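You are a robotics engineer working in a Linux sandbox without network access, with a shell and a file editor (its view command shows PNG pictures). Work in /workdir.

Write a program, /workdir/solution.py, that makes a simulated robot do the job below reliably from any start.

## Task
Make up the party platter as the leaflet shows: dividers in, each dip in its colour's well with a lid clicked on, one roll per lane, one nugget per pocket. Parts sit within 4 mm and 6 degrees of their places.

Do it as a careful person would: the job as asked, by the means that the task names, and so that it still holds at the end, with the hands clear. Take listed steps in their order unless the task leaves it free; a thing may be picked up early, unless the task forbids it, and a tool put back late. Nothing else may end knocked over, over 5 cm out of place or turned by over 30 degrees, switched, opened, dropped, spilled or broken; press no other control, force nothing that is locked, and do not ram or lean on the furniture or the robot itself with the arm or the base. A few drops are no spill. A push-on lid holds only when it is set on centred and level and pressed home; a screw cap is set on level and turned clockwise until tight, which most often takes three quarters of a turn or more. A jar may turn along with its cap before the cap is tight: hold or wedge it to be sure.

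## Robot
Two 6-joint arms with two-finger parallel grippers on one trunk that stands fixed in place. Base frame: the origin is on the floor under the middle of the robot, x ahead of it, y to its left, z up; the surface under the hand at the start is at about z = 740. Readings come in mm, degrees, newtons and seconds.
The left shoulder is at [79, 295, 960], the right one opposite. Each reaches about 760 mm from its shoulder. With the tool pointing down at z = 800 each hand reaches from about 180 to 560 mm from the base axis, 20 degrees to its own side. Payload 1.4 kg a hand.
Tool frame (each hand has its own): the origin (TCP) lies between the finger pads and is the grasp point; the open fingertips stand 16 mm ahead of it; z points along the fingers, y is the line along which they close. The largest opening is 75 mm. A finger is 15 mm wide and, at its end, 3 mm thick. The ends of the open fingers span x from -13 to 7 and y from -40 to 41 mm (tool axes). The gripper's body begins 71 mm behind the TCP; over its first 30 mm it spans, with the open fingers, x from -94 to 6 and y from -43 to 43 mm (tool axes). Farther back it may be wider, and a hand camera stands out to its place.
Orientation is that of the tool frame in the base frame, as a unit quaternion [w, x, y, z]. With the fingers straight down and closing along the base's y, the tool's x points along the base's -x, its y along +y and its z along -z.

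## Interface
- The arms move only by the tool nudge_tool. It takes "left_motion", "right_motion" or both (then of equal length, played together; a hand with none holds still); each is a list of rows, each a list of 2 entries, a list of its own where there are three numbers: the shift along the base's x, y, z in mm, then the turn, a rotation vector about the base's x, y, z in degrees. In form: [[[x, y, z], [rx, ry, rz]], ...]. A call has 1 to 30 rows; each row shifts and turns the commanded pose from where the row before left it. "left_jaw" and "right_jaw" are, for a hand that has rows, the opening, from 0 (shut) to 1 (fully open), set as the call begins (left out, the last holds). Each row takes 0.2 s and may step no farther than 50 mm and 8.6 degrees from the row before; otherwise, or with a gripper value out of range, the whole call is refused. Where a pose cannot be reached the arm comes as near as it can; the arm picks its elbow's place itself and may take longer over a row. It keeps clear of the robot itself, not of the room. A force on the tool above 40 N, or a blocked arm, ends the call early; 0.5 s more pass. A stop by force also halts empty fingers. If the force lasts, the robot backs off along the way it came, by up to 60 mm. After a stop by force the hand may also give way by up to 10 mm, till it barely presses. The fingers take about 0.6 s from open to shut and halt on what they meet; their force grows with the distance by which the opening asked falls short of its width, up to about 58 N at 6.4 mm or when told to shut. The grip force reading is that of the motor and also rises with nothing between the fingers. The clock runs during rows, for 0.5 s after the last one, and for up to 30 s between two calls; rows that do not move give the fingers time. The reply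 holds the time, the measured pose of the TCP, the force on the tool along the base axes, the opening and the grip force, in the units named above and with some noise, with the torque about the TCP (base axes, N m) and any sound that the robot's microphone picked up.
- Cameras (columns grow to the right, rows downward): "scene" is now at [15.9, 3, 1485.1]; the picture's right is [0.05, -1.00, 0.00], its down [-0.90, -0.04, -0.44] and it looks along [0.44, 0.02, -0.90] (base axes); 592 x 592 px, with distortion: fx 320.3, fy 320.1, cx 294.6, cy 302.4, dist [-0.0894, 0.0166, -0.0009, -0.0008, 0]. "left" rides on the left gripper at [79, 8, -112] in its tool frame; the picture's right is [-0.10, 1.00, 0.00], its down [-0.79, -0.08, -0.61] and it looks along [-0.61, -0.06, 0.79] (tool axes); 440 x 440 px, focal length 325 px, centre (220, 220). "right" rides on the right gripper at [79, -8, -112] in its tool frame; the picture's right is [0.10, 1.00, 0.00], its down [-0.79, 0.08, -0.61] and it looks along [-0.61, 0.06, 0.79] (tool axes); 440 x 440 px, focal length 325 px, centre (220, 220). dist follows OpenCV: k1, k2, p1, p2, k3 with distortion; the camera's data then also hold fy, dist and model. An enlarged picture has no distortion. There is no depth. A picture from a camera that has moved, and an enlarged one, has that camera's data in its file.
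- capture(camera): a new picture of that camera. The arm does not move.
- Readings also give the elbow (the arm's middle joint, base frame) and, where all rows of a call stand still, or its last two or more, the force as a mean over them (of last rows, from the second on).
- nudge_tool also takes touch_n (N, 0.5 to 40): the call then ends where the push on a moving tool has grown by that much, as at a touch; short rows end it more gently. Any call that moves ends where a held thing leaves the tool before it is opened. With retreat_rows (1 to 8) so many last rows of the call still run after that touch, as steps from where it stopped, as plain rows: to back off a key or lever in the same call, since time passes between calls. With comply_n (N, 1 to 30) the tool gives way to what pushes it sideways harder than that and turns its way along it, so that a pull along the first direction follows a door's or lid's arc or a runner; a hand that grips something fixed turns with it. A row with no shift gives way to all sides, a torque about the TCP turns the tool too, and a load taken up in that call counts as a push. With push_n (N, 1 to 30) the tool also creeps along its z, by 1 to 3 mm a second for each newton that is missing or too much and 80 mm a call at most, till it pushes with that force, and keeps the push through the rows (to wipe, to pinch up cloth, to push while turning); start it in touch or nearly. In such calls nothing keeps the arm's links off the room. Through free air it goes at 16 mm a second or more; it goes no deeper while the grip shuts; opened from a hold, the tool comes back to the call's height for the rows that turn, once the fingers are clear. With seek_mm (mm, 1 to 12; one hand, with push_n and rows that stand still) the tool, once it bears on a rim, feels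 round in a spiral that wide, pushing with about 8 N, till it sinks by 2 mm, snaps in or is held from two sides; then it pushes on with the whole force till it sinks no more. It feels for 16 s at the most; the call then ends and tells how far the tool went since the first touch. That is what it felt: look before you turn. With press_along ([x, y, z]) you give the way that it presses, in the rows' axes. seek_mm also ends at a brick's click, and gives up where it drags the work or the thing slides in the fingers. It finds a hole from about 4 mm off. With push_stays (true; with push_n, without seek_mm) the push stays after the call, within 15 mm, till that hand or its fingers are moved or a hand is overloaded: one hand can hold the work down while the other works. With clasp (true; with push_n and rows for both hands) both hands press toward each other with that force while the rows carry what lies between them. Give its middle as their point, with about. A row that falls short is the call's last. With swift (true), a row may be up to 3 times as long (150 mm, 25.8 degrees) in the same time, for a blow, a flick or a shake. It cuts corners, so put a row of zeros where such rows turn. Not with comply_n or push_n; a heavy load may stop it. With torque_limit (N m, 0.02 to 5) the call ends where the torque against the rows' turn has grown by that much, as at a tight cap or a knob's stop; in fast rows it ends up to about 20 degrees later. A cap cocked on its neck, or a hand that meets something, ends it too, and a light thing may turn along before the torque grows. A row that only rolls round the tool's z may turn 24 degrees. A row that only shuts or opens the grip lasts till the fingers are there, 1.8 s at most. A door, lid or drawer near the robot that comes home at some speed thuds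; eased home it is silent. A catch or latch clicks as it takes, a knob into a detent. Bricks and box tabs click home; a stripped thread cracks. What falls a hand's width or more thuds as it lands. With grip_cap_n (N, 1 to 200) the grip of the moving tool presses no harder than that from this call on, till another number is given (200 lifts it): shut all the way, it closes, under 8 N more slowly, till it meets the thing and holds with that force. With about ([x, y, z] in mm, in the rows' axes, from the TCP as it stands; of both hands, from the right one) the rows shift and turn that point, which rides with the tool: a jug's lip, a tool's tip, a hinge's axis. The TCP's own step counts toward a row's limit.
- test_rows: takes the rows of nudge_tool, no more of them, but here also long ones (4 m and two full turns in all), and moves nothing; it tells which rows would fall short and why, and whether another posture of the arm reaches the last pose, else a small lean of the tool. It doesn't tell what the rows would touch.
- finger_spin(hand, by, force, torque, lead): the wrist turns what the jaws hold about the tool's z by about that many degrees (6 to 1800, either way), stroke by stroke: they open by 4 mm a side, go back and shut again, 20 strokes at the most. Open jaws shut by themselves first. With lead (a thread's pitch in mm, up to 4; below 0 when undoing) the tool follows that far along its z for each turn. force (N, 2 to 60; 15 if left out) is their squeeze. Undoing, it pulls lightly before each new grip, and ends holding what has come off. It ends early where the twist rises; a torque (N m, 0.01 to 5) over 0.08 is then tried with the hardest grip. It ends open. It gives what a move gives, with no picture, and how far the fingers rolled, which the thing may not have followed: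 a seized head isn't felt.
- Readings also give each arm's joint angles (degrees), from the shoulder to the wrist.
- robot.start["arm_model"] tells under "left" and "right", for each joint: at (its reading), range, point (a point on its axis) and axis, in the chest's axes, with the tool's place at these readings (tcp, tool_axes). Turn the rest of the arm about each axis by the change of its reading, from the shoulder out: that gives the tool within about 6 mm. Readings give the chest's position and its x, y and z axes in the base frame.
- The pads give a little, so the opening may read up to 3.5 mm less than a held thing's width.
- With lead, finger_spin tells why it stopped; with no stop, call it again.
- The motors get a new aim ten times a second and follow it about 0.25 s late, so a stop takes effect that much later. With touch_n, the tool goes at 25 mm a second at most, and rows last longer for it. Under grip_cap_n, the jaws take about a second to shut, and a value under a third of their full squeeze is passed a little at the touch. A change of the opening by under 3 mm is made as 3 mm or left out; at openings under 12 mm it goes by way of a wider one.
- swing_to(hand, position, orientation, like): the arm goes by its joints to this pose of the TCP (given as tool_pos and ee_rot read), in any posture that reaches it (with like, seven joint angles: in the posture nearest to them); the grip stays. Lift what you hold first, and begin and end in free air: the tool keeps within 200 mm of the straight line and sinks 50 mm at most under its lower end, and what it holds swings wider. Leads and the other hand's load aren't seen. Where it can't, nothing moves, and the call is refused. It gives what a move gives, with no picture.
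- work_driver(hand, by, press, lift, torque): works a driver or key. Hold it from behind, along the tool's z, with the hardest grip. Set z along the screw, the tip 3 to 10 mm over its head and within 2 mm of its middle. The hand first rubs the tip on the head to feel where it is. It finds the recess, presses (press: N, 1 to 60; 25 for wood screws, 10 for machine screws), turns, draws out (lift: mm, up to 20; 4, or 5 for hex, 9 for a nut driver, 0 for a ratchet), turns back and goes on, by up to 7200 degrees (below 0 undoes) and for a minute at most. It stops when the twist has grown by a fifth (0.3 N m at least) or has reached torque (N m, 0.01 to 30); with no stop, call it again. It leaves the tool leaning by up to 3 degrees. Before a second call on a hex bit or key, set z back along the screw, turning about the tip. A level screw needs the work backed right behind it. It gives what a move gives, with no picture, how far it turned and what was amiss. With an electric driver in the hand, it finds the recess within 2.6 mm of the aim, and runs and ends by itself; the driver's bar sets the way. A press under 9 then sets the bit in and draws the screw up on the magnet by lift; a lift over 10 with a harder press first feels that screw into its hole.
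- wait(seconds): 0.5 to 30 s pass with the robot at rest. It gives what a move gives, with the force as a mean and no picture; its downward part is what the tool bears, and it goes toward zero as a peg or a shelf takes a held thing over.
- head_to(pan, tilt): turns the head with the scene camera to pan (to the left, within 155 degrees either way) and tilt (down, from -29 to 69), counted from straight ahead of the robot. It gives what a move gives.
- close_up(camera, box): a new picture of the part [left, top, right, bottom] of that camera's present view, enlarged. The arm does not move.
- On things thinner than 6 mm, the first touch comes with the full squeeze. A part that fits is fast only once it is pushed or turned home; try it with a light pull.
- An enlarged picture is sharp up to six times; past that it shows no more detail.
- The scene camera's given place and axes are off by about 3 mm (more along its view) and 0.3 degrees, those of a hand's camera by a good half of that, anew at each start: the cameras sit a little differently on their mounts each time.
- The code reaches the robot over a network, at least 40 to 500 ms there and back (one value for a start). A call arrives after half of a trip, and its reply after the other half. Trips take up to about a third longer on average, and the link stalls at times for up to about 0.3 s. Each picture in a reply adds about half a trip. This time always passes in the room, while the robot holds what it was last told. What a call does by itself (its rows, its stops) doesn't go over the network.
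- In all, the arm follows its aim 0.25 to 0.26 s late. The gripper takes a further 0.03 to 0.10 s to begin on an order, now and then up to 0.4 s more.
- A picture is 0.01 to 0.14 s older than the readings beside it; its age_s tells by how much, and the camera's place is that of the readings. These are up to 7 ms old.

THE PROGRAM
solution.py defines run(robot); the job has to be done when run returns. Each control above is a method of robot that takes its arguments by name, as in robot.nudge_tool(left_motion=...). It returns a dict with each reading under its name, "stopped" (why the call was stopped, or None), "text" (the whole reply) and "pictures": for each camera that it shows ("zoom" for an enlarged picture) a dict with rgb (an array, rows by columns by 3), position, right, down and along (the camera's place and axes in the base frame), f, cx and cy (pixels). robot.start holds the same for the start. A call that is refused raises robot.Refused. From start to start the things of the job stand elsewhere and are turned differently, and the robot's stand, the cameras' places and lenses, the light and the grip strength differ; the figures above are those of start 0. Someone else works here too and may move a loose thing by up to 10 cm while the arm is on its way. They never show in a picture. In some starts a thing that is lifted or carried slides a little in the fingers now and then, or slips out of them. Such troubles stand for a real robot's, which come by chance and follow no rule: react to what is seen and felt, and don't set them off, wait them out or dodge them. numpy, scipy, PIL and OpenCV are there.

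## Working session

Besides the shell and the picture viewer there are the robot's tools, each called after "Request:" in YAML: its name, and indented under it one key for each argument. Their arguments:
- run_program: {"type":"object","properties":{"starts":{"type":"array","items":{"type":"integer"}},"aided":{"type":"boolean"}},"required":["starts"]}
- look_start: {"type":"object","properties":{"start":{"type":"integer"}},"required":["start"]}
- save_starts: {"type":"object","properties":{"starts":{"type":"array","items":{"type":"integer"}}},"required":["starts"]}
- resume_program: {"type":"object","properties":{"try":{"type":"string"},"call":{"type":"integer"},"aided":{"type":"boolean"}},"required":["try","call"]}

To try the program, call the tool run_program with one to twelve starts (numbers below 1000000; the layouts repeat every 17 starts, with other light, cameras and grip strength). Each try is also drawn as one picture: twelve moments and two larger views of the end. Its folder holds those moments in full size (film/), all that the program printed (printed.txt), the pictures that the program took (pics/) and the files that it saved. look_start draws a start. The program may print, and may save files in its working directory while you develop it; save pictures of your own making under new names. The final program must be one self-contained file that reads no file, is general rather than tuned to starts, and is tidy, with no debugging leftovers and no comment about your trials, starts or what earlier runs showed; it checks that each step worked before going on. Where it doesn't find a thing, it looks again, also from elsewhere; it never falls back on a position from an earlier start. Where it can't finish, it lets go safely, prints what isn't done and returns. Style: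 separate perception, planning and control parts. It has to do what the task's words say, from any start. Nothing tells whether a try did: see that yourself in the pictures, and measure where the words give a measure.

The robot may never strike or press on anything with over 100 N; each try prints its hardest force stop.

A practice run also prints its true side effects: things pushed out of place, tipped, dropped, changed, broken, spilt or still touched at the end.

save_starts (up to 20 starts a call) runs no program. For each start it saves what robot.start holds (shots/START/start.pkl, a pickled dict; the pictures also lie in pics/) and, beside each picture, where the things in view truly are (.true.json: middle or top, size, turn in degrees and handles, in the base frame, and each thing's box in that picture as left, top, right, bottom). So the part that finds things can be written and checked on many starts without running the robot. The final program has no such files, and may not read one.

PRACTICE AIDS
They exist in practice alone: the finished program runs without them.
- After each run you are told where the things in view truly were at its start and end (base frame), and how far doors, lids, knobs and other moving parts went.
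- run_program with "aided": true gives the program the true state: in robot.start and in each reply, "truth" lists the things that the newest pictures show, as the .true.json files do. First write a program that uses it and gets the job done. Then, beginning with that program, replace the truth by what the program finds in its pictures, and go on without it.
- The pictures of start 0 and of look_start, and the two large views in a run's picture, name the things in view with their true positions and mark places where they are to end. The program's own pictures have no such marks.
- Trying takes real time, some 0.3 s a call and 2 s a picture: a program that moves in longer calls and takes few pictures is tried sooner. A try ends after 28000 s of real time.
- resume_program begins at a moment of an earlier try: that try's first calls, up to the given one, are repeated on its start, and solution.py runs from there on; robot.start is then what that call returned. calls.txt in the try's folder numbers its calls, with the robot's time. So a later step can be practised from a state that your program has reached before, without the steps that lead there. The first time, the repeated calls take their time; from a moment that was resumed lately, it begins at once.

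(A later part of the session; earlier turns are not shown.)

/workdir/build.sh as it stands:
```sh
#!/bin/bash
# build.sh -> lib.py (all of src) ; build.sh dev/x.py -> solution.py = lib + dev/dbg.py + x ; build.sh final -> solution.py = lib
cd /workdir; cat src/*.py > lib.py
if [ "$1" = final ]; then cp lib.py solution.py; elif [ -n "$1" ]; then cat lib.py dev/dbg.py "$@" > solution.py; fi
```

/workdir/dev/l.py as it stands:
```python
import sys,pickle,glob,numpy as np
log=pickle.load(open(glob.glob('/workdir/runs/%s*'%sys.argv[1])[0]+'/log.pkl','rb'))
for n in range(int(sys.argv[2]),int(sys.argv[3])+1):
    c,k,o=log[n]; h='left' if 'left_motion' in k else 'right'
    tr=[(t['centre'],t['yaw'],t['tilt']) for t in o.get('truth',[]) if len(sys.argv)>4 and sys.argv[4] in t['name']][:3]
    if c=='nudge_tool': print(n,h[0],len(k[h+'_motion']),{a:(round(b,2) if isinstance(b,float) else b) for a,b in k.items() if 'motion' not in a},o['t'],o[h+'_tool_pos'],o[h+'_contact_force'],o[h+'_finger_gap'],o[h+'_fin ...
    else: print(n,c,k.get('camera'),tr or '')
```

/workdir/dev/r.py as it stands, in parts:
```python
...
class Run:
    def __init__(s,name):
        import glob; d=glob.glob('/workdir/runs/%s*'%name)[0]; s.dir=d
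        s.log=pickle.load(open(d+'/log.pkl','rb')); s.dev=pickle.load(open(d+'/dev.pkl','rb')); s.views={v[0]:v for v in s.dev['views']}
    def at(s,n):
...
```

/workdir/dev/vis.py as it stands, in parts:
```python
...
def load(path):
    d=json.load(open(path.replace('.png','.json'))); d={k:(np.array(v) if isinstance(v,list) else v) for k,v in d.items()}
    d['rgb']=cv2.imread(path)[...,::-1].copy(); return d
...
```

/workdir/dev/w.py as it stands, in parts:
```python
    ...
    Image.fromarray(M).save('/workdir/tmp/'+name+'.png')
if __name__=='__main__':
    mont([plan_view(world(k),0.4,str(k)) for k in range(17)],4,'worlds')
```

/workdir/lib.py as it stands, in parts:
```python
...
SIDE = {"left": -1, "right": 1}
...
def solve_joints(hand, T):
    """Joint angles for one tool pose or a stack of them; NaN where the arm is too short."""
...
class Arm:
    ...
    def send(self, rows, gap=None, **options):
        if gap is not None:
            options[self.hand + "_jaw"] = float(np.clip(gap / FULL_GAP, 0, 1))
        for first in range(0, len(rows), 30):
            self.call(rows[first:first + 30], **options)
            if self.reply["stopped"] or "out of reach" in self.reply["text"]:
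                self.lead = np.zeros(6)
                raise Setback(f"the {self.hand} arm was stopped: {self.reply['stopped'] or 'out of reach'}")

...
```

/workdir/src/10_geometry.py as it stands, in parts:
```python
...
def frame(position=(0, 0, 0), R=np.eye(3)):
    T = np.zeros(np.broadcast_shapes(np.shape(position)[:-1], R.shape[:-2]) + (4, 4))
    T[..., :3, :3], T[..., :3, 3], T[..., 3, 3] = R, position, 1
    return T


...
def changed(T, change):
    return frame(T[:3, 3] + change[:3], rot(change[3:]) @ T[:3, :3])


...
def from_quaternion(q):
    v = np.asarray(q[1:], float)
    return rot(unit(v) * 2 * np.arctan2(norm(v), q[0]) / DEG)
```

```bash
cd /workdir && python3 dev/l.py 017_start7 304 394 roll | cut -c1-230
```

```text
304 capture left [([293.0, 340.0, 760.0], -88.0, 0), ([351.0, 346.0, 760.0], -93.0, 0), ([409.0, 339.0, 760.0], -90.0, 0)]
305 l 7 {} 724.6 [350.9, 351.1, 805.1] [-1.0, -0.5, 0.4] 42.9 0.0   [([293.0, 340.0, 760.0], -88.0, 0), ([351.0, 346.0, 760.0], -93.0, 0), ([409.0, 339.0, 760.0], -90.0, 0)]
306 l 5 {} 726.4 [350.1, 351.5, 798.2] [0.7, -0.4, 0.9] 42.9 0.1   [([293.0, 340.0, 760.0], -88.0, 0), ([351.0, 346.0, 760.0], -93.0, 0), ([409.0, 339.0, 760.0], -90.0, 0)]
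307 l 5 {} 728.2 [352.0, 352.3, 797.5] [-0.8, -0.9, 0.8] 42.9 0.0   [([293.0, 340.0, 760.0], -88.0, 0), ([351.0, 346.0, 760.0], -93.0, 0), ([409.0, 339.0, 760.0], -90.0, 0)]
308 l 5 {} 730.0 [349.1, 350.6, 793.7] [-0.5, -0.7, -0.2] 42.9 0.0   [([293.0, 340.0, 760.0], -88.0, 0), ([351.0, 346.0, 760.0], -93.0, 0), ([409.0, 339.0, 760.0], -90.0, 0)]
309 l 5 {} 731.7 [354.4, 352.7, 793.3] [-1.5, -0.1, -0.2] 42.9 0.1   [([293.0, 340.0, 760.0], -88.0, 0), ([351.0, 346.0, 760.0], -93.0, 0), ([409.0, 339.0, 760.0], -90.0, 0)]
310 l 5 {} 733.5 [349.0, 351.0, 802.5] [0.5, -0.5, -1.5] 42.9 0.1   [([293.0, 340.0, 760.0], -88.0, 0), ([351.0, 346.0, 760.0], -93.0, 0), ([409.0, 339.0, 760.0], -90.0, 0)]
311 l 6 {} 735.5 [351.7, 351.7, 799.7] [-1.0, -0.3, -0.4] 42.9 0.1   [([293.0, 340.0, 760.0], -88.0, 0), ([351.0, 346.0, 760.0], -93.0, 0), ([409.0, 339.0, 760.0], -90.0, 0)]
312 l 4 {} 737.1 [353.1, 352.2, 796.1] [0.0, -0.2, 0.7] 42.9 0.0   [([293.0, 340.0, 760.0], -88.0, 0), ([351.0, 346.0, 760.0], -93.0, 0), ([409.0, 339.0, 760.0], -90.0, 0)]
313 l 5 {} 738.9 [349.9, 351.1, 792.8] [0.4, 0.2, -0.1] 42.9 0.0   [([293.0, 340.0, 760.0], -88.0, 0), ([351.0, 346.0, 760.0], -93.0, 0), ([409.0, 339.0, 760.0], -90.0, 0)]
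314 l 5 {} 740.6 [350.4, 350.6, 786.5] [0.2, 0.0, 0.1] 42.9 0.1   [([293.0, 340.0, 760.0], -88.0, 0), ([351.0, 346.0, 760.0], -93.0, 0), ([409.0, 339.0, 760.0], -90.0, 0)]
315 l 5 {} 742.4 [355.4, 353.1, 783.8] [-0.6, -1.0, 0.6] 42.9 0.2   [([293.0, 340.0, 760.0], -88.0, 0), ([351.0, 346.0, 760.0], -93.0, 0), ([409.0, 339.0, 760.0], -90.0, 0)]
316 l 6 {} 744.4 [351.5, 351.0, 778.4] [0.3, -0.5, 0.7] 42.9 0.1   [([293.0, 340.0, 760.0], -88.0, 0), ([351.0, 346.0, 760.0], -93.0, 0), ([409.0, 339.0, 760.0], -90.0, 0)]
317 l 4 {} 746.0 [352.8, 351.6, 775.9] [0.0, 1.4, 0.1] 42.9 0.0   [([293.0, 340.0, 760.0], -88.0, 0), ([351.0, 346.0, 760.0], -93.0, 0), ([409.0, 339.0, 760.0], -90.0, 0)]
318 l 6 {'grip_cap_n': 4.5, 'left_jaw': 0.32} 749.0 [353.1, 351.7, 775.2] [0.3, 1.2, 0.4] 25.0 3.3   [([293.0, 340.0, 760.0], -88.0, 0), ([350.0, 346.0, 760.0], -93.0, 1), ([409.0, 339.0, 760.0], -90.0, 0)]
319 l 12 {} 752.2 [347.8, 351.7, 827.5] [0.6, -0.1, -2.1] 25.0 3.3   [([293.0, 340.0, 760.0], -88.0, 0), ([345.0, 345.0, 812.0], -93.0, 1), ([409.0, 339.0, 760.0], -90.0, 0)]
320 l 25 {} 758.1 [560.1, 59.3, 830.2] [-3.3, 0.4, -1.2] 25.0 3.1   [([293.0, 340.0, 760.0], -88.0, 0), ([559.0, 52.0, 815.0], -92.0, 2), ([409.0, 339.0, 760.0], -90.0, 0)]
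321 capture left [([293.0, 340.0, 760.0], -88.0, 0), ([559.0, 52.0, 815.0], -92.0, 2), ([409.0, 339.0, 760.0], -90.0, 0)]
322 l 9 {} 761.2 [565.6, 58.1, 795.0] [-4.1, 1.3, -0.5] 25.0 3.0   [([293.0, 340.0, 760.0], -88.0, 0), ([565.0, 52.0, 780.0], -91.0, 4), ([409.0, 339.0, 760.0], -90.0, 0)]
323 l 5 {} 763.0 [560.2, 57.0, 789.1] [2.3, 0.2, 0.2] 25.0 3.1   [([293.0, 340.0, 760.0], -88.0, 0), ([559.0, 52.0, 774.0], -91.0, 5), ([409.0, 339.0, 760.0], -90.0, 0)]
324 l 6 {} 765.0 [567.6, 55.9, 793.3] [0.5, 0.2, 1.1] 25.0 3.3   [([293.0, 340.0, 760.0], -88.0, 0), ([566.0, 49.0, 778.0], -91.0, 5), ([409.0, 339.0, 760.0], -90.0, 0)]
325 l 8 {} 767.4 [561.5, 57.0, 784.8] [-1.9, 1.3, -0.3] 25.0 3.6   [([293.0, 340.0, 760.0], -88.0, 0), ([560.0, 50.0, 770.0], -92.0, 5), ([409.0, 339.0, 760.0], -90.0, 0)]
326 l 5 {} 769.1 [564.0, 57.4, 785.2] [-2.4, 0.6, -0.7] 25.0 3.0   [([293.0, 340.0, 760.0], -88.0, 0), ([562.0, 50.0, 770.0], -92.0, 5), ([409.0, 339.0, 760.0], -90.0, 0)]
327 l 4 {} 770.7 [565.7, 55.8, 786.2] [1.1, -0.4, 0.8] 25.0 3.0   [([293.0, 340.0, 760.0], -88.0, 0), ([565.0, 50.0, 771.0], -92.0, 5), ([409.0, 339.0, 760.0], -90.0, 0)]
328 l 14 {} 774.3 [559.5, 57.5, 822.0] [-0.6, 0.1, -0.9] 25.0 2.9   [([293.0, 340.0, 760.0], -88.0, 0), ([558.0, 52.0, 806.0], -91.0, 5), ([409.0, 339.0, 760.0], -90.0, 0)]
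329 capture left [([293.0, 340.0, 760.0], -88.0, 0), ([558.0, 52.0, 806.0], -91.0, 5), ([409.0, 339.0, 760.0], -90.0, 0)]
330 l 8 {} 777.2 [561.5, 55.4, 802.4] [0.2, -0.1, 0.5] 25.0 3.1   [([293.0, 340.0, 760.0], -88.0, 0), ([561.0, 50.0, 788.0], -91.0, 5), ([409.0, 339.0, 760.0], -90.0, 0)]
331 l 8 {} 779.6 [564.2, 55.1, 795.3] [-2.7, 1.8, -0.1] 25.0 3.8   [([293.0, 340.0, 760.0], -88.0, 0), ([563.0, 49.0, 780.0], -90.0, 5), ([409.0, 339.0, 760.0], -90.0, 0)]
332 l 6 {} 781.5 [563.2, 55.7, 787.1] [-2.3, 0.0, 0.2] 25.0 3.0   [([293.0, 340.0, 760.0], -88.0, 0), ([562.0, 49.0, 772.0], -91.0, 6), ([409.0, 339.0, 760.0], -90.0, 0)]
333 l 5 {} 783.3 [561.8, 57.6, 786.0] [2.4, 0.0, -0.4] 25.0 3.3   [([293.0, 340.0, 760.0], -88.0, 0), ([560.0, 50.0, 771.0], -90.0, 6), ([409.0, 339.0, 760.0], -90.0, 0)]
334 l 8 {} 785.7 [566.7, 54.3, 790.8] [-3.5, 1.4, 0.3] 25.0 2.9   [([293.0, 340.0, 760.0], -88.0, 0), ([566.0, 49.0, 776.0], -91.0, 6), ([409.0, 339.0, 760.0], -90.0, 0)]
335 l 7 {} 787.9 [560.6, 57.9, 793.0] [3.2, -1.7, -1.6] 25.0 3.0   [([293.0, 340.0, 760.0], -88.0, 0), ([559.0, 51.0, 778.0], -90.0, 6), ([409.0, 339.0, 760.0], -90.0, 0)]
336 l 7 {} 790.1 [566.8, 53.5, 800.3] [5.9, -1.8, -1.8] 25.0 3.8   [([293.0, 340.0, 760.0], -88.0, 0), ([566.0, 47.0, 785.0], -91.0, 5), ([409.0, 339.0, 760.0], -90.0, 0)]
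337 l 10 {} 792.9 [560.8, 56.7, 783.7] [0.4, -0.5, 0.1] 25.0 3.1   [([293.0, 340.0, 760.0], -88.0, 0), ([560.0, 51.0, 769.0], -90.0, 6), ([409.0, 339.0, 760.0], -90.0, 0)]
338 l 8 {} 795.2 [565.0, 55.9, 790.7] [-3.1, 1.3, 0.3] 25.0 3.2   [([293.0, 340.0, 760.0], -88.0, 0), ([564.0, 49.0, 776.0], -91.0, 6), ([409.0, 339.0, 760.0], -90.0, 0)]
339 l 6 {} 797.3 [562.3, 56.2, 784.0] [0.6, 0.2, -0.8] 25.0 3.4   [([293.0, 340.0, 760.0], -88.0, 0), ([561.0, 50.0, 769.0], -91.0, 6), ([409.0, 339.0, 760.0], -90.0, 0)]
340 l 6 {} 799.3 [567.2, 55.6, 785.7] [-0.6, -0.3, -0.1] 25.0 3.4   [([293.0, 340.0, 760.0], -88.0, 0), ([566.0, 49.0, 771.0], -90.0, 6), ([409.0, 339.0, 760.0], -90.0, 0)]
341 l 8 {} 801.7 [561.4, 56.5, 775.7] [2.7, -1.0, 1.5] 25.0 3.8   [([293.0, 340.0, 760.0], -88.0, 0), ([560.0, 50.0, 760.0], -91.0, 4), ([409.0, 339.0, 760.0], -90.0, 0)]
342 l 7 {} 803.8 [567.3, 55.3, 780.0] [-2.9, 0.8, -0.8] 25.0 3.1   [([293.0, 340.0, 760.0], -88.0, 0), ([566.0, 48.0, 765.0], -91.0, 4), ([409.0, 339.0, 760.0], -90.0, 0)]
343 l 3 {'grip_cap_n': 200, 'left_jaw': 0.45} 805.4 [566.9, 55.3, 780.8] [-3.6, 1.0, 0.2] 33.9 0.0   [([293.0, 340.0, 760.0], -88.0, 0), ([566.0, 49.0, 758.0], -91.0, 0), ([409.0, 339.0, 760.0], -90.0, 0)]
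344 l 16 {} 809.4 [563.0, 56.1, 831.9] [0.3, -0.4, -0.6] 33.9 0.0   [([293.0, 340.0, 760.0], -88.0, 0), ([566.0, 49.0, 758.0], -91.0, 0), ([409.0, 339.0, 760.0], -90.0, 0)]
345 capture left [([293.0, 340.0, 760.0], -88.0, 0), ([566.0, 49.0, 758.0], -91.0, 0), ([409.0, 339.0, 760.0], -90.0, 0)]
346 l 23 {'left_jaw': 0.57} 816.4 [467.7, 345.9, 826.8] [2.6, 0.3, -0.2] 42.9 0.1   [([293.0, 340.0, 760.0], -88.0, 0), ([566.0, 49.0, 758.0], -91.0, 0), ([409.0, 339.0, 760.0], -90.0, 0)]
347 capture left [([293.0, 340.0, 760.0], -88.0, 0), ([566.0, 49.0, 758.0], -91.0, 0), ([409.0, 339.0, 760.0], -90.0, 0)]
348 l 7 {} 819.2 [471.6, 349.2, 805.6] [0.3, -0.4, 0.8] 42.9 0.1   [([293.0, 340.0, 760.0], -88.0, 0), ([566.0, 49.0, 758.0], -91.0, 0), ([409.0, 339.0, 760.0], -90.0, 0)]
349 l 7 {} 821.4 [469.4, 350.2, 798.5] [-1.1, -1.5, 1.2] 42.9 0.0   [([293.0, 340.0, 760.0], -88.0, 0), ([566.0, 49.0, 758.0], -91.0, 0), ([409.0, 339.0, 760.0], -90.0, 0)]
350 l 4 {} 822.9 [471.9, 348.4, 796.7] [-0.5, -1.3, 0.4] 42.9 0.1   [([293.0, 340.0, 760.0], -88.0, 0), ([566.0, 49.0, 758.0], -91.0, 0), ([409.0, 339.0, 760.0], -90.0, 0)]
351 l 4 {} 824.5 [470.7, 349.4, 793.9] [0.3, 0.6, 0.4] 42.9 0.1   [([293.0, 340.0, 760.0], -88.0, 0), ([566.0, 49.0, 758.0], -91.0, 0), ([409.0, 339.0, 760.0], -90.0, 0)]
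352 l 7 {} 826.7 [470.5, 349.6, 787.2] [0.5, -0.9, -0.3] 42.9 0.0   [([293.0, 340.0, 760.0], -88.0, 0), ([566.0, 49.0, 758.0], -91.0, 0), ([409.0, 339.0, 760.0], -90.0, 0)]
353 l 4 {} 828.2 [469.5, 348.8, 781.7] [-0.1, -0.1, 0.7] 42.9 0.1   [([293.0, 340.0, 760.0], -88.0, 0), ([566.0, 49.0, 758.0], -91.0, 0), ([409.0, 339.0, 760.0], -90.0, 0)]
354 l 4 {} 829.8 [469.8, 349.6, 776.6] [-0.2, 0.0, 0.4] 42.9 0.0   [([293.0, 340.0, 760.0], -88.0, 0), ([566.0, 49.0, 758.0], -91.0, 0), ([409.0, 339.0, 760.0], -90.0, 0)]
355 l 4 {} 831.4 [471.1, 350.0, 776.4] [-1.4, 0.1, 0.7] 42.9 0.1   [([293.0, 340.0, 760.0], -88.0, 0), ([566.0, 49.0, 758.0], -91.0, 0), ([409.0, 339.0, 760.0], -90.0, 0)]
356 l 6 {'grip_cap_n': 4.5, 'left_jaw': 0.32} 834.5 [473.1, 349.4, 776.6] [0.1, -0.2, -0.6] 23.8 0.4  stopped in row 6 (left hand): the held thing left the tool; the comman [([293.0, 340.0, 760.0], -88.0, 0), ([566.0, 49.0, 758.0]
357 l 11 {} 837.5 [472.1, 348.7, 818.4] [0.9, 0.2, -1.0] 23.8 0.0   [([293.0, 340.0, 760.0], -88.0, 0), ([566.0, 49.0, 758.0], -91.0, 0), ([409.0, 339.0, 760.0], -90.0, 0)]
358 l 24 {} 843.1 [254.6, 477.0, 1048.9] [1.2, 0.0, 1.8] 23.8 0.2   [([293.0, 340.0, 760.0], -88.0, 0), ([566.0, 49.0, 758.0], -91.0, 0), ([409.0, 339.0, 760.0], -90.0, 0)]
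359 close_up scene [([293.0, 340.0, 760.0], -88.0, 0), ([566.0, 49.0, 758.0], -91.0, 0), ([409.0, 339.0, 760.0], -90.0, 0)]
360 close_up scene [([293.0, 340.0, 760.0], -88.0, 0), ([566.0, 49.0, 758.0], -91.0, 0), ([409.0, 339.0, 760.0], -90.0, 0)]
361 close_up scene [([293.0, 340.0, 760.0], -88.0, 0), ([566.0, 49.0, 758.0], -91.0, 0), ([409.0, 339.0, 760.0], -90.0, 0)]
362 l 24 {'left_jaw': 0.57} 852.3 [412.8, 340.7, 822.6] [0.4, 0.7, 1.2] 42.5 0.0   [([293.0, 340.0, 760.0], -88.0, 0), ([566.0, 49.0, 758.0], -91.0, 0), ([409.0, 339.0, 760.0], -90.0, 0)]
363 capture left [([293.0, 340.0, 760.0], -88.0, 0), ([566.0, 49.0, 758.0], -91.0, 0), ([409.0, 339.0, 760.0], -90.0, 0)]
364 close_up scene [([293.0, 340.0, 760.0], -88.0, 0), ([566.0, 49.0, 758.0], -91.0, 0), ([409.0, 339.0, 760.0], -90.0, 0)]
365 l 6 {} 855.2 [413.0, 341.4, 805.6] [-0.9, -1.2, -0.1] 42.5 0.1   [([293.0, 340.0, 760.0], -88.0, 0), ([566.0, 49.0, 758.0], -91.0, 0), ([409.0, 339.0, 760.0], -90.0, 0)]
366 l 7 {} 857.4 [413.0, 342.6, 800.6] [0.0, -0.6, 0.6] 42.5 0.1   [([293.0, 340.0, 760.0], -88.0, 0), ([566.0, 49.0, 758.0], -91.0, 0), ([409.0, 339.0, 760.0], -90.0, 0)]
367 l 5 {} 859.1 [412.5, 341.5, 794.9] [0.1, 0.5, 0.4] 42.5 0.0   [([293.0, 340.0, 760.0], -88.0, 0), ([566.0, 49.0, 758.0], -91.0, 0), ([409.0, 339.0, 760.0], -90.0, 0)]
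368 l 4 {} 860.7 [413.1, 341.7, 794.3] [0.4, 0.1, -0.2] 42.5 0.0   [([293.0, 340.0, 760.0], -88.0, 0), ([566.0, 49.0, 758.0], -91.0, 0), ([409.0, 339.0, 760.0], -90.0, 0)]
369 l 7 {} 862.9 [412.6, 342.5, 788.3] [0.6, -1.0, 1.3] 42.5 0.0   [([293.0, 340.0, 760.0], -88.0, 0), ([566.0, 49.0, 758.0], -91.0, 0), ([409.0, 339.0, 760.0], -90.0, 0)]
370 l 5 {} 864.7 [412.3, 341.8, 782.0] [0.4, -0.6, 0.6] 42.5 0.1   [([293.0, 340.0, 760.0], -88.0, 0), ([566.0, 49.0, 758.0], -91.0, 0), ([409.0, 339.0, 760.0], -90.0, 0)]
371 l 4 {} 866.2 [413.1, 341.9, 777.5] [-0.5, -0.6, 1.5] 42.5 0.0   [([293.0, 340.0, 760.0], -88.0, 0), ([566.0, 49.0, 758.0], -91.0, 0), ([409.0, 339.0, 760.0], -90.0, 0)]
372 l 4 {} 867.8 [413.7, 342.2, 774.8] [1.1, 0.1, 0.3] 42.5 0.1   [([293.0, 340.0, 760.0], -88.0, 0), ([566.0, 49.0, 758.0], -91.0, 0), ([409.0, 339.0, 760.0], -90.0, 0)]
373 l 6 {'grip_cap_n': 4.5, 'left_jaw': 0.32} 870.8 [412.3, 341.8, 773.5] [0.9, -0.1, 0.0] 24.6 3.4   [([293.0, 340.0, 760.0], -88.0, 0), ([566.0, 49.0, 758.0], -91.0, 0), ([409.0, 339.0, 760.0], -90.0, 0)]
374 l 12 {} 873.9 [414.4, 342.4, 827.4] [-0.5, -0.2, -1.1] 24.6 3.5   [([293.0, 340.0, 760.0], -88.0, 0), ([566.0, 49.0, 758.0], -91.0, 0), ([411.0, 341.0, 813.0], -90.0, 0)]
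375 l 23 {} 879.4 [525.6, 53.8, 824.2] [-2.2, 0.8, -0.3] 24.6 3.3   [([293.0, 340.0, 760.0], -88.0, 0), ([566.0, 49.0, 758.0], -91.0, 0), ([523.0, 52.0, 810.0], -92.0, 1)]
376 capture left [([293.0, 340.0, 760.0], -88.0, 0), ([566.0, 49.0, 758.0], -91.0, 0), ([523.0, 52.0, 810.0], -92.0, 1)]
377 l 8 {} 882.3 [527.6, 54.3, 797.0] [-2.0, 0.9, 0.1] 24.6 3.2   [([293.0, 340.0, 760.0], -88.0, 0), ([566.0, 49.0, 758.0], -91.0, 0), ([526.0, 54.0, 784.0], -91.0, 5)]
378 l 8 {} 884.6 [524.3, 53.4, 788.4] [0.5, -0.8, 0.8] 24.6 3.3   [([293.0, 340.0, 760.0], -88.0, 0), ([566.0, 49.0, 758.0], -91.0, 0), ([523.0, 53.0, 775.0], -91.0, 5)]
379 l 4 {} 886.2 [527.6, 51.6, 786.6] [-2.1, 0.1, 0.6] 24.6 3.5   [([293.0, 340.0, 760.0], -88.0, 0), ([566.0, 49.0, 758.0], -91.0, 0), ([526.0, 51.0, 773.0], -91.0, 5)]
380 l 7 {} 888.4 [524.6, 54.2, 780.8] [10.7, -3.9, -2.8] 24.6 3.6   [([293.0, 340.0, 760.0], -88.0, 0), ([566.0, 49.0, 758.0], -91.0, 0), ([521.0, 52.0, 766.0], -91.0, 5)]
381 l 5 {} 890.2 [529.3, 51.7, 788.0] [1.5, -0.5, -0.9] 24.6 3.6   [([293.0, 340.0, 760.0], -88.0, 0), ([566.0, 49.0, 758.0], -91.0, 0), ([528.0, 50.0, 774.0], -91.0, 5)]
382 l 5 {} 892.0 [522.8, 53.7, 789.3] [-0.3, -0.7, -0.5] 24.6 3.5   [([293.0, 340.0, 760.0], -88.0, 0), ([566.0, 49.0, 758.0], -91.0, 0), ([520.0, 52.0, 775.0], -91.0, 5)]
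383 l 4 {} 893.5 [526.7, 52.4, 788.5] [3.4, -0.1, -0.5] 24.6 3.0   [([293.0, 340.0, 760.0], -88.0, 0), ([566.0, 49.0, 758.0], -91.0, 0), ([525.0, 51.0, 775.0], -91.0, 5)]
384 l 5 {} 895.3 [527.0, 53.1, 789.5] [3.7, -2.0, -0.7] 24.6 3.5   [([293.0, 340.0, 760.0], -88.0, 0), ([566.0, 49.0, 758.0], -91.0, 0), ([524.0, 51.0, 776.0], -91.0, 5)]
385 l 6 {} 897.3 [524.1, 52.6, 781.2] [-1.9, 0.3, -0.7] 24.6 3.5   [([293.0, 340.0, 760.0], -88.0, 0), ([566.0, 49.0, 758.0], -91.0, 0), ([522.0, 51.0, 768.0], -91.0, 5)]
386 l 6 {} 899.2 [526.2, 52.4, 782.0] [1.8, -0.9, -1.2] 24.6 3.6   [([293.0, 340.0, 760.0], -88.0, 0), ([566.0, 49.0, 758.0], -91.0, 0), ([524.0, 51.0, 768.0], -91.0, 5)]
387 l 5 {} 901.0 [526.0, 52.4, 780.1] [1.9, -0.3, 0.0] 24.6 3.1   [([293.0, 340.0, 760.0], -88.0, 0), ([566.0, 49.0, 758.0], -91.0, 0), ([524.0, 51.0, 766.0], -91.0, 5)]
388 l 5 {} 902.8 [527.6, 52.4, 777.0] [0.4, 0.2, 0.2] 24.6 3.1   [([293.0, 340.0, 760.0], -88.0, 0), ([566.0, 49.0, 758.0], -91.0, 0), ([525.0, 50.0, 763.0], -91.0, 4)]
389 l 5 {} 904.6 [526.1, 51.9, 771.6] [1.1, -0.1, 0.1] 24.6 3.3   [([293.0, 340.0, 760.0], -88.0, 0), ([566.0, 49.0, 758.0], -91.0, 0), ([524.0, 51.0, 758.0], -91.0, 0)]
390 l 3 {'grip_cap_n': 200, 'left_jaw': 0.45} 910.8 [526.5, 51.5, 771.3] [3.5, -0.1, 0.4] 27.7 0.1   [([293.0, 340.0, 760.0], -88.0, 0), ([566.0, 49.0, 758.0], -91.0, 2), ([525.0, 51.0, 758.0], -91.0, 2)]
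391 l 17 {} 915.0 [524.8, 56.1, 796.6] [-0.5, -0.8, -7.9] 27.7 0.1   [([293.0, 340.0, 760.0], -88.0, 0), ([564.0, 52.0, 781.0], -91.0, 5), ([523.0, 53.0, 782.0], -91.0, 7)]
392 capture left [([293.0, 340.0, 760.0], -88.0, 0), ([564.0, 52.0, 782.0], -91.0, 5), ([523.0, 53.0, 782.0], -91.0, 7)]
393 l 9 {} 918.3 [518.9, 57.3, 823.3] [0.1, -1.8, -7.7] 27.7 0.1   [([293.0, 340.0, 760.0], -88.0, 0), ([557.0, 54.0, 807.0], -89.0, 11), ([516.0, 55.0, 808.0], -91.0, 14)]
394 l 30 {} 925.1 [264.5, 471.3, 1074.5] [1.2, 1.3, 1.4] 33.5 0.2   [([293.0, 340.0, 760.0], -88.0, 0), ([565.0, 141.0, 782.0], -89.0, 6), ([526.0, 139.0, 781.0], -91.0, 6)]
```

```bash
cd /workdir && ./build.sh dev/trace.py && cat dev/w.py && cat > dev/c1.py <<'EOF'
from r import *
import glob
def commanded(name):
    log=pickle.load(open(glob.glob('/workdir/runs/%s*'%name)[0]+'/log.pkl','rb'))
    def rp(o,h): return frame(o[h+'_tool_pos'],from_quaternion(o[h+'_ee_rot']))
    cmd={h:rp(log[0][2],h) for h in SIDE}; out=[]; last={h:solve_joints(h,cmd[h]) for h in SIDE}; ok={h:True for h in SIDE}
    for n,(c,k,o) in enumerate(log):
        if c!='nudge_tool': continue
        h='left' if 'left_motion' in k else 'right'
        qs=[solve_joints(h,cmd[h])]
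        for r in k[h+'_motion']:
            cmd[h]=changed(cmd[h],np.ravel(r)); qs.append(solve_joints(h,cmd[h]))
        if 'push_n' in k: ok[h]=False
        if o['stopped'] and 'now the measured' in o['stopped']: cmd[h]=rp(o,h); ok[h]=True
        q=solve_joints(h,rp(o,h))
        out.append(dict(n=n,h=h,qs=np.array(qs),q0=last[h],q=q,ok=ok[h],k=k,o=o)); last[h]=q
    return out
if __name__=='__main__':
    np.set_printoptions(precision=2,suppress=True,linewidth=220,floatmode='fixed',sign=' ')
    for d in commanded(sys.argv[1]):
        if int(sys.argv[2])<=d['n']<=int(sys.argv[3]):
            print(d['n'],len(d['qs'])-1,'dcmd',d['qs'][-1]-d['qs'][0],'dq',d['q']-d['q0'],'e',d['qs'][-1]-d['q'],int(d['q'][2]),'' if d['ok'] else '?')
EOF
cd dev && python3 c1.py 017_start7 302 344
```

```text
import sys; sys.path[:0]=['dev','.']
from lib import *; import pickle,time
from PIL import Image
np.set_printoptions(precision=1,suppress=True,linewidth=200,floatmode='fixed',sign=' ')
KINDS={k.name:k for k,_ in LEAFLET_STEPS}
def world(k):
    st,boards,leaflet,parts,hues=pickle.load(open('/workdir/tmp/W.pkl','rb'))[k]
    c=Calibration(); c.state=st.copy(); T=Table(c); T.boards,T.leaflet=boards,leaflet
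    T.parts=[Part(KINDS[n],p,h) for n,p,h in parts]
    for p,h in zip(T.places,hues): p.hue=h
    return T
def plan_view(T,s=0.45,label=''):
    im=np.full((int(720*s),int(1200*s),3),235,np.uint8)
    def px(P): P=np.asarray(P); return np.c_[(600-P[:,1])*s,(820-P[:,0])*s].astype(np.float32)
    def poly(P,c,f=True):
        h=cv2.convexHull(px(P)).round().astype(np.int32)
        cv2.fillPoly(im,[h],c) if f else cv2.polylines(im,[h],True,c,1)
    for b in T.boards: poly(apply(b,block([*BOARD_HALF,0])),(215,200,190))
    poly(apply(T.leaflet,LEAFLET),(255,255,255)); poly(box(PLATE_LOW,PLATE_HIGH),(90,90,90))
    poly(apply(T.platter,block([*PLATTER_HALF,0])),(40,40,40))
    for pl in T.places: poly(apply(T.goal(pl),pl.kind.hull),(120,120,120),False)
    for p in T.parts: poly(p.corners,{'divider':(0,140,0),'dip':(200,0,80),'lid':(90,160,255),'roll':(200,130,30),'nugget':(150,80,0)}[p.kind.name])
    cv2.putText(im,label,(5,20),0,0.7,(0,0,0),2)
    return im
def mont(ims,cols,name):
    h=max(i.shape[0] for i in ims); w=max(i.shape[1] for i in ims); M=np.zeros((h*((len(ims)-1)//cols+1),w*cols,3),np.uint8)
    for n,i in enumerate(ims):
        i=np.clip(i,0,255).astype(np.uint8); i=i if i.ndim==3 else np.dstack([i]*3); M[n//cols*h:n//cols*h+i.shape[0],n%cols*w:n%cols*w+i.shape[1]]=i
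    Image.fromarray(M).save('/workdir/tmp/'+name+'.png')
if __name__=='__main__':
    mont([plan_view(world(k),0.4,str(k)) for k in range(17)],4,'worlds')
302 30 dcmd [-36.25 -14.39  22.93  -6.20  -7.29  70.99] dq [-36.17 -12.27  22.28  -7.64  -6.98  70.89] e [-0.29 -7.36 -5.72 12.70 -0.48  0.18] 114 ?
303 13 dcmd [-8.49 -3.40  5.17 -1.13 -1.77 16.49] dq [-8.41 -2.90  5.22 -1.64 -1.89 16.23] e [-0.38 -7.86 -5.78 13.21 -0.36  0.44] 119 ?
305 7 dcmd [-0.75  4.36  1.42 -4.42 -1.53 -1.10] dq [-0.65  4.99 -0.06 -4.03 -1.58 -0.51] e [-0.47 -8.48 -4.29 12.82 -0.30 -0.15] 119 ?
306 5 dcmd [-0.05  0.66  0.65 -1.20  0.12 -0.14] dq [-0.12  0.95  0.54 -1.56  0.04 -0.11] e [-0.40 -8.77 -4.19 13.18 -0.23 -0.19] 119 ?
307 5 dcmd [ 0.31  0.63 -0.72 -0.39  0.00 -0.01] dq [ 0.01  0.48 -0.56  0.08 -0.10 -0.16] e [-0.11 -8.61 -4.34 12.70 -0.13 -0.03] 119 ?
308 5 dcmd [ 0.19  0.18  1.07 -0.74  0.30  0.57] dq [ 0.12  0.32  0.66 -0.61  0.24  0.14] e [-0.03 -8.76 -3.93 12.58 -0.07  0.40] 119 ?
309 5 dcmd [-0.00  0.43 -0.85 -0.44 -0.38  0.04] dq [ 0.07  0.54 -0.92 -0.21 -0.13  0.34] e [-0.11 -8.86 -3.86 12.35 -0.32  0.09] 118 ?
310 5 dcmd [-0.36 -2.32  0.23  2.61 -0.00 -0.81] dq [-0.24 -2.16  0.91  1.51 -0.09 -0.63] e [-0.23 -9.01 -4.54 13.45 -0.24 -0.09] 119 ?
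311 6 dcmd [ 0.30  1.45 -0.58 -1.11  0.23  0.67] dq [ 0.16  0.69 -0.39 -0.52  0.10  0.54] e [-0.09 -8.25 -4.72 12.86 -0.10  0.04] 119 ?
312 4 dcmd [-0.01  0.63  0.33 -0.70 -0.02 -0.64] dq [ 0.06  0.83 -0.29 -0.61 -0.06 -0.43] e [-0.16 -8.46 -4.11 12.78 -0.07 -0.17] 119 ?
313 5 dcmd [-0.12  0.02  1.00 -0.28  0.05  0.60] dq [-0.09  0.42  0.48 -0.20  0.13  0.44] e [-0.19 -8.87 -3.59 12.70 -0.15 -0.01] 119 ?
314 5 dcmd [ 0.16  0.82  0.22 -1.52 -0.22 -0.58] dq [ 0.12  0.96  0.35 -1.63 -0.11 -0.48] e [-0.15 -9.01 -3.72 12.81 -0.26 -0.11] 119 ?
315 5 dcmd [ 0.01  0.81 -0.70 -0.74  0.00  0.75] dq [-0.09  0.98 -0.87 -0.58 -0.25  0.32] e [-0.05 -9.17 -3.55 12.65 -0.00  0.32] 119 ?
316 6 dcmd [ 0.18  0.23  1.36 -0.79  0.58  0.06] dq [ 0.10  0.76  0.54 -0.53  0.23  0.04] e [ 0.03 -9.69 -2.73 12.39  0.34  0.34] 119 ?
317 4 dcmd [ 0.07  0.47  0.18 -1.13  0.01  0.06] dq [ 0.16  0.13  0.26 -1.08  0.29  0.07] e [-0.06 -9.35 -2.81 12.33  0.06  0.33] 119 ?
318 6 dcmd [ 0.00  0.00  0.00  0.00  0.00  0.00] dq [ 0.01  0.04  0.12 -0.31  0.02  0.20] e [-0.06 -9.39 -2.93 12.64  0.04  0.12] 120 ?
319 12 dcmd [-0.70 -7.30 -4.87 11.66  0.05 -0.80] dq [-0.46 -8.94 -1.34 10.67  0.11 -0.28] e [-0.30 -7.76 -6.46 13.63 -0.02 -0.39] 118 ?
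320 25 dcmd [ 45.76  40.48 -65.68   8.06   2.43  49.61] dq [ 45.51  34.57 -62.64  10.46   2.48  48.71] e [-0.06 -1.84 -9.50 11.23 -0.07  0.51] 56 ?
322 9 dcmd [ 1.09  3.10 -0.13 -2.39  3.38  0.84] dq [ 0.79  4.74 -2.28 -1.84  3.09  0.83] e [ 0.24 -3.49 -7.36 10.67  0.23  0.52] 53 ?
323 5 dcmd [ 0.28 -0.23  1.24 -0.22  0.29  0.02] dq [ 0.39  0.06  0.95 -0.09  0.42  0.14] e [ 0.13 -3.77 -7.06 10.54  0.10  0.40] 54 ?
324 6 dcmd [-0.36  0.63 -1.57 -0.17 -0.48 -0.46] dq [-0.12  0.52 -1.74 -0.05 -0.03 -0.02] e [-0.11 -3.67 -6.89 10.43 -0.35 -0.05] 52 ?
325 8 dcmd [ 0.00 -0.43  2.55 -0.96 -0.12 -0.14] dq [ 0.02  0.25  1.31 -0.28 -0.23  0.10] e [-0.13 -4.35 -5.65  9.76 -0.25 -0.29] 54 ?
326 5 dcmd [-0.02  0.21 -1.20 -0.14  0.40 -0.26] dq [-0.11  0.14 -0.31 -0.34  0.06 -0.37] e [-0.04 -4.28 -6.54  9.96  0.09 -0.17] 53 ?
327 4 dcmd [ 0.18  0.18  0.47 -0.71  0.09  0.51] dq [ 0.17 -0.01 -0.20 -0.34  0.25 -0.02] e [-0.03 -4.10 -5.87  9.59 -0.07  0.36] 53 ?
328 14 dcmd [ 0.02 -2.51 -5.70  8.32 -0.17  0.29] dq [ 0.00 -3.87 -0.91  5.70 -0.10  0.46] e [ -0.01  -2.74 -10.66  12.21  -0.14   0.19] 52 ?
330 8 dcmd [ 0.51  1.01  4.56 -5.05  1.12  1.16] dq [ 0.43  1.32  1.80 -3.72  0.94  1.01] e [ 0.07 -3.05 -7.90 10.88  0.04  0.34] 54 ?
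331 8 dcmd [-0.11  1.43 -1.29 -0.29  0.10  0.14] dq [-0.03  1.43 -1.18 -0.18  0.07  0.29] e [-0.01 -3.05 -8.02 10.77  0.07  0.19] 53 ?
332 6 dcmd [-0.12  0.15  1.19 -0.71  0.03 -0.56] dq [-0.04  1.03 -0.22 -0.25 -0.03 -0.28] e [-0.09 -3.93 -6.60 10.31  0.12 -0.09] 53 ?
333 5 dcmd [-0.02 -0.64  0.07 -0.14  0.06  0.40] dq [-0.12 -0.83  1.92 -1.26  0.06  0.22] e [ 0.02 -3.74 -8.45 11.42  0.12  0.09] 55 ?
334 8 dcmd [ 0.17  1.46 -2.34  1.22 -0.01 -0.30] dq [ 0.21  1.40 -3.91  2.33  0.15 -0.36] e [-0.02 -3.68 -6.89 10.31 -0.04  0.15] 51 ?
335 7 dcmd [-0.11 -2.30  2.27 -0.33 -0.40  0.58] dq [-0.18 -2.00  3.37 -0.83 -0.09  0.41] e [ 0.05 -3.97 -7.99 10.81 -0.35  0.32] 54 ?
336 7 dcmd [ 0.13  1.25 -1.49 -0.12 -0.12 -0.55] dq [ 0.12  0.43 -2.13  0.37 -0.44 -0.32] e [ 0.06 -3.15 -7.36 10.32 -0.04  0.09] 52 ?
337 10 dcmd [-0.03 -0.16  2.96 -1.43  0.67  0.43] dq [ 0.03  0.53  2.40 -1.66  0.55  0.30] e [ 0.00 -3.85 -6.79 10.55  0.08  0.23] 54 ?
338 8 dcmd [-0.15  0.74 -2.75  1.45 -0.58 -0.39] dq [-0.12  0.34 -2.16  1.43 -0.23 -0.13] e [-0.03 -3.44 -7.38 10.57 -0.28 -0.03] 52 ?
339 6 dcmd [ 0.07 -0.45  2.18 -1.57  0.11 -0.02] dq [ 0.04 -0.05  1.66 -1.45 -0.04 -0.06] e [ 0.00 -3.84 -6.86 10.44 -0.12  0.01] 54 ?
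340 6 dcmd [-0.00  0.76 -1.60  0.22  0.26  0.04] dq [-0.02  0.73 -1.82  0.56  0.26  0.11] e [ 0.02 -3.81 -6.64 10.10 -0.12 -0.06] 52 ?
341 8 dcmd [ 0.01 -0.36  2.54 -1.38 -0.33 -0.09] dq [ 0.02  0.01  2.26 -1.50 -0.27 -0.07] e [ 0.01 -4.18 -6.36 10.22 -0.18 -0.09] 54 ?
342 7 dcmd [-0.01  0.90 -2.37  0.89  0.28 -0.03] dq [-0.01  1.06 -3.13  1.61  0.24 -0.38] e [ 0.01 -4.34 -5.60  9.50 -0.14  0.26] 51 ?
343 3 dcmd [ 0.00  0.00  0.00  0.00  0.00  0.00] dq [-0.00  0.00 -0.21  0.36 -0.05 -0.02] e [ 0.01 -4.34 -5.39  9.14 -0.08  0.28] 51 ?
344 16 dcmd [ 0.13 -2.27 -8.39 10.04  0.02  0.14] dq [-0.02 -5.87 -0.13  5.33 -0.21  0.01] e [  0.16  -0.73 -13.64  13.85   0.15   0.40] 51 ?
```

```bash
cd /workdir/dev && cat > c1.py <<'EOF'
from r import *
import glob
from scipy.optimize import least_squares
def rp(o,h): return frame(o[h+'_tool_pos'],from_quaternion(o[h+'_ee_rot']))
def commanded(name):
    log=pickle.load(open(glob.glob('/workdir/runs/%s*'%name)[0]+'/log.pkl','rb')); out=[]
    for h in SIDE:
        segs=[[]]; last=rp(log[0][2],h); 
        for n,(c,k,o) in enumerate(log):
            if c!='nudge_tool' or h+'_motion' not in k: continue
            if 'push_n' in k or o['stopped'] or 'out of reach' in o['text']: segs.append([])
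            else: segs[-1].append((n,k,o,last))
            last=rp(o,h)
        for seg in segs:
            if len(seg)<4: continue
            T=frame(); cum=[]
            for n,k,o,last in seg:
                L=[T]
                for r in k[h+'_motion']: T=changed(T,np.ravel(r)); L.append(T)
                cum.append(np.array(L))
            T0=seg[0][3]; ends=np.array([c[-1] for c in cum]); Q=np.array([solve_joints(h,rp(o,h)) for _,_,o,_ in seg])
            def poses(C,x): S=changed(T0,x); return frame(C[:,:3,3]+S[:3,3],C[:,:3,:3]@S[:3,:3])
            x=least_squares(lambda x:np.nan_to_num(solve_joints(h,poses(ends,x))-Q,nan=5).ravel(),np.zeros(6),loss='soft_l1',f_scale=.3).x
            for (n,k,o,last),c,q in zip(seg,cum,Q): out.append(dict(n=n,h=h,qs=solve_joints(h,poses(c,x)),q0=solve_joints(h,last),q=q,k=k,o=o,x=x,seg=len(seg)))
    return sorted(out,key=lambda d:d['n'])
if __name__=='__main__':
    np.set_printoptions(precision=2,suppress=True,linewidth=220,floatmode='fixed',sign=' ')
    for d in commanded(sys.argv[1]):
        if int(sys.argv[2])<=d['n']<=int(sys.argv[3]):
            print(d['n'],len(d['qs'])-1,'dcmd',d['qs'][-1]-d['qs'][0],'dq',d['q']-d['q0'],'e',d['qs'][-1]-d['q'],int(d['q'][2])); x=d['x']
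    print(x)
EOF
python3 c1.py 017_start7 305 344
```

```text
305 7 dcmd [-0.75  5.46 -0.10 -3.99 -1.53 -1.10] dq [-0.65  4.99 -0.06 -4.03 -1.58 -0.51] e [-0.41 -0.10  0.22 -0.03 -0.27 -0.22] 119
306 5 dcmd [-0.05  0.91  0.34 -1.15  0.12 -0.14] dq [-0.12  0.95  0.54 -1.56  0.04 -0.11] e [-0.34 -0.13  0.01  0.38 -0.20 -0.25] 119
307 5 dcmd [ 0.31  0.58 -0.77 -0.29  0.00 -0.01] dq [ 0.01  0.48 -0.56  0.08 -0.10 -0.16] e [-0.04 -0.03 -0.20  0.01 -0.09 -0.10] 119
308 5 dcmd [ 0.19  0.45  0.82 -0.75  0.30  0.57] dq [ 0.12  0.32  0.66 -0.61  0.24  0.14] e [ 0.03  0.09 -0.04 -0.13 -0.03  0.33] 119
309 5 dcmd [-0.00  0.31 -0.82 -0.35 -0.38  0.04] dq [ 0.07  0.54 -0.92 -0.21 -0.13  0.34] e [-0.04 -0.13  0.06 -0.27 -0.29  0.02] 118
310 5 dcmd [-0.36 -2.65  0.86  2.31 -0.00 -0.81] dq [-0.24 -2.16  0.91  1.51 -0.09 -0.63] e [-0.17 -0.62  0.02  0.53 -0.21 -0.16] 119
311 6 dcmd [ 0.30  1.57 -0.89 -0.91  0.23  0.67] dq [ 0.16  0.69 -0.39 -0.52  0.10  0.54] e [-0.03  0.26 -0.48  0.14 -0.07 -0.03] 119
312 4 dcmd [-0.01  0.80  0.09 -0.63 -0.02 -0.64] dq [ 0.06  0.83 -0.29 -0.61 -0.06 -0.43] e [-0.09  0.23 -0.11  0.12 -0.03 -0.24] 119
313 5 dcmd [-0.12  0.24  0.81 -0.32  0.05  0.60] dq [-0.09  0.42  0.48 -0.20  0.13  0.44] e [-0.12  0.04  0.22  0.01 -0.12 -0.08] 119
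314 5 dcmd [ 0.16  0.99 -0.06 -1.42 -0.21 -0.58] dq [ 0.12  0.96  0.35 -1.63 -0.11 -0.48] e [-0.09  0.08 -0.18  0.22 -0.22 -0.17] 119
315 5 dcmd [ 0.01  0.79 -0.81 -0.60  0.00  0.74] dq [-0.09  0.98 -0.87 -0.58 -0.25  0.32] e [ 0.01 -0.10 -0.13  0.20  0.03  0.25] 119
316 6 dcmd [ 0.18  0.56  1.05 -0.81  0.58  0.06] dq [ 0.10  0.76  0.54 -0.53  0.23  0.04] e [ 0.10 -0.30  0.38 -0.09  0.37  0.27] 119
317 4 dcmd [ 0.07  0.58  0.01 -1.08  0.01  0.06] dq [ 0.16  0.13  0.26 -1.08  0.29  0.07] e [ 0.01  0.15  0.13 -0.08  0.10  0.26] 119
318 6 dcmd [ 0.00  0.00  0.00  0.00  0.00  0.00] dq [ 0.01  0.04  0.12 -0.31  0.02  0.20] e [ 0.00  0.11  0.02  0.23  0.08  0.06] 120
319 12 dcmd [-0.70 -9.61 -1.84 10.94  0.05 -0.80] dq [-0.46 -8.94 -1.34 10.67  0.11 -0.28] e [-0.24 -0.56 -0.49  0.50  0.02 -0.46] 118
320 25 dcmd [ 45.73  35.81 -62.58   9.65   2.39  49.58] dq [ 45.51  34.57 -62.64  10.46   2.48  48.71] e [-0.02  0.69 -0.42 -0.32 -0.08  0.41] 56
322 9 dcmd [ 1.09  4.12 -2.14 -1.41  3.38  0.84] dq [ 0.79  4.74 -2.28 -1.84  3.09  0.83] e [ 0.27  0.07 -0.29  0.11  0.22  0.42] 53
323 5 dcmd [ 0.28  0.03  0.77 -0.01  0.28  0.02] dq [ 0.39  0.06  0.95 -0.09  0.42  0.14] e [ 0.16  0.04 -0.46  0.20  0.08  0.30] 54
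324 6 dcmd [-0.36  0.41 -1.21 -0.32 -0.48 -0.46] dq [-0.12  0.52 -1.74 -0.05 -0.03 -0.02] e [-0.08 -0.07  0.08 -0.07 -0.36 -0.15] 52
325 8 dcmd [ 0.00  0.10  1.58 -0.52 -0.12 -0.14] dq [ 0.02  0.25  1.31 -0.28 -0.23  0.10] e [-0.09 -0.22  0.35 -0.31 -0.26 -0.38] 54
326 5 dcmd [-0.02 -0.03 -0.76 -0.34  0.40 -0.26] dq [-0.11  0.14 -0.31 -0.34  0.06 -0.37] e [-0.00 -0.39 -0.11 -0.30  0.08 -0.27] 53
327 4 dcmd [ 0.18  0.37  0.12 -0.54  0.09  0.51] dq [ 0.17 -0.01 -0.20 -0.34  0.25 -0.02] e [ 0.00 -0.02  0.21 -0.50 -0.08  0.26] 53
328 14 dcmd [ 0.02 -5.05 -0.86  6.02 -0.17  0.29] dq [ 0.00 -3.87 -0.91  5.70 -0.10  0.46] e [ 0.02 -1.21  0.25 -0.18 -0.15  0.09] 52
330 8 dcmd [ 0.51  2.73  1.31 -3.52  1.12  1.16] dq [ 0.43  1.32  1.80 -3.72  0.94  1.01] e [ 0.10  0.20 -0.24  0.02  0.02  0.25] 54
331 8 dcmd [-0.11  1.57 -1.60 -0.12  0.10  0.14] dq [-0.03  1.43 -1.18 -0.18  0.07  0.29] e [ 0.02  0.34 -0.66  0.08  0.05  0.10] 53
332 6 dcmd [-0.12  0.53  0.47 -0.37  0.03 -0.56] dq [-0.04  1.03 -0.22 -0.25 -0.03 -0.28] e [-0.05 -0.16  0.04 -0.04  0.11 -0.18] 53
333 5 dcmd [-0.02 -0.85  0.48 -0.34  0.06  0.40] dq [-0.12 -0.83  1.92 -1.26  0.06  0.22] e [ 0.05 -0.18 -1.40  0.87  0.11 -0.00] 55
334 8 dcmd [ 0.17  1.32 -2.13  1.15 -0.01 -0.30] dq [ 0.21  1.40 -3.91  2.33  0.15 -0.36] e [ 0.01 -0.26  0.37 -0.31 -0.05  0.05] 51
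335 7 dcmd [-0.11 -2.47  2.66 -0.56 -0.40  0.58] dq [-0.18 -2.00  3.37 -0.83 -0.09  0.41] e [ 0.08 -0.72 -0.33 -0.05 -0.36  0.22] 54
336 7 dcmd [ 0.13  1.27 -1.57 -0.06 -0.12 -0.55] dq [ 0.12  0.43 -2.13  0.37 -0.44 -0.32] e [ 0.09  0.12  0.23 -0.48 -0.05 -0.00] 52
337 10 dcmd [-0.03  0.59  1.57 -0.79  0.66  0.43] dq [ 0.03  0.53  2.40 -1.66  0.55  0.30] e [ 0.03  0.18 -0.60  0.40  0.07  0.13] 54
338 8 dcmd [-0.15  0.26 -1.87  1.06 -0.58 -0.39] dq [-0.12  0.34 -2.16  1.43 -0.23 -0.13] e [ 0.00  0.10 -0.31  0.02 -0.29 -0.13] 52
339 6 dcmd [ 0.07 -0.02  1.39 -1.21  0.11 -0.02] dq [ 0.04 -0.05  1.66 -1.45 -0.04 -0.06] e [ 0.04  0.13 -0.59  0.26 -0.13 -0.09] 54
340 6 dcmd [-0.00  0.59 -1.32  0.11  0.26  0.04] dq [-0.02  0.73 -1.82  0.56  0.26  0.11] e [ 0.05 -0.00 -0.09 -0.19 -0.13 -0.16] 52
341 8 dcmd [ 0.01  0.19  1.54 -0.92 -0.33 -0.09] dq [ 0.02  0.01  2.26 -1.50 -0.27 -0.07] e [ 0.05  0.18 -0.82  0.39 -0.19 -0.18] 54
342 7 dcmd [-0.01  0.60 -1.84  0.67  0.28 -0.03] dq [-0.01  1.06 -3.13  1.61  0.24 -0.38] e [ 0.04 -0.29  0.47 -0.55 -0.15  0.16] 51
343 3 dcmd [ 0.00  0.00  0.00  0.00  0.00  0.00] dq [-0.00  0.00 -0.21  0.36 -0.05 -0.02] e [ 0.04 -0.29  0.68 -0.92 -0.10  0.18] 51
344 16 dcmd [ 0.13 -5.77 -1.69  6.85  0.02  0.14] dq [-0.02 -5.87 -0.13  5.33 -0.21  0.01] e [ 0.20 -0.18 -0.88  0.60  0.14  0.30] 51
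[ -3.71   1.35 -55.31  -0.46   2.06  -0.35]
```

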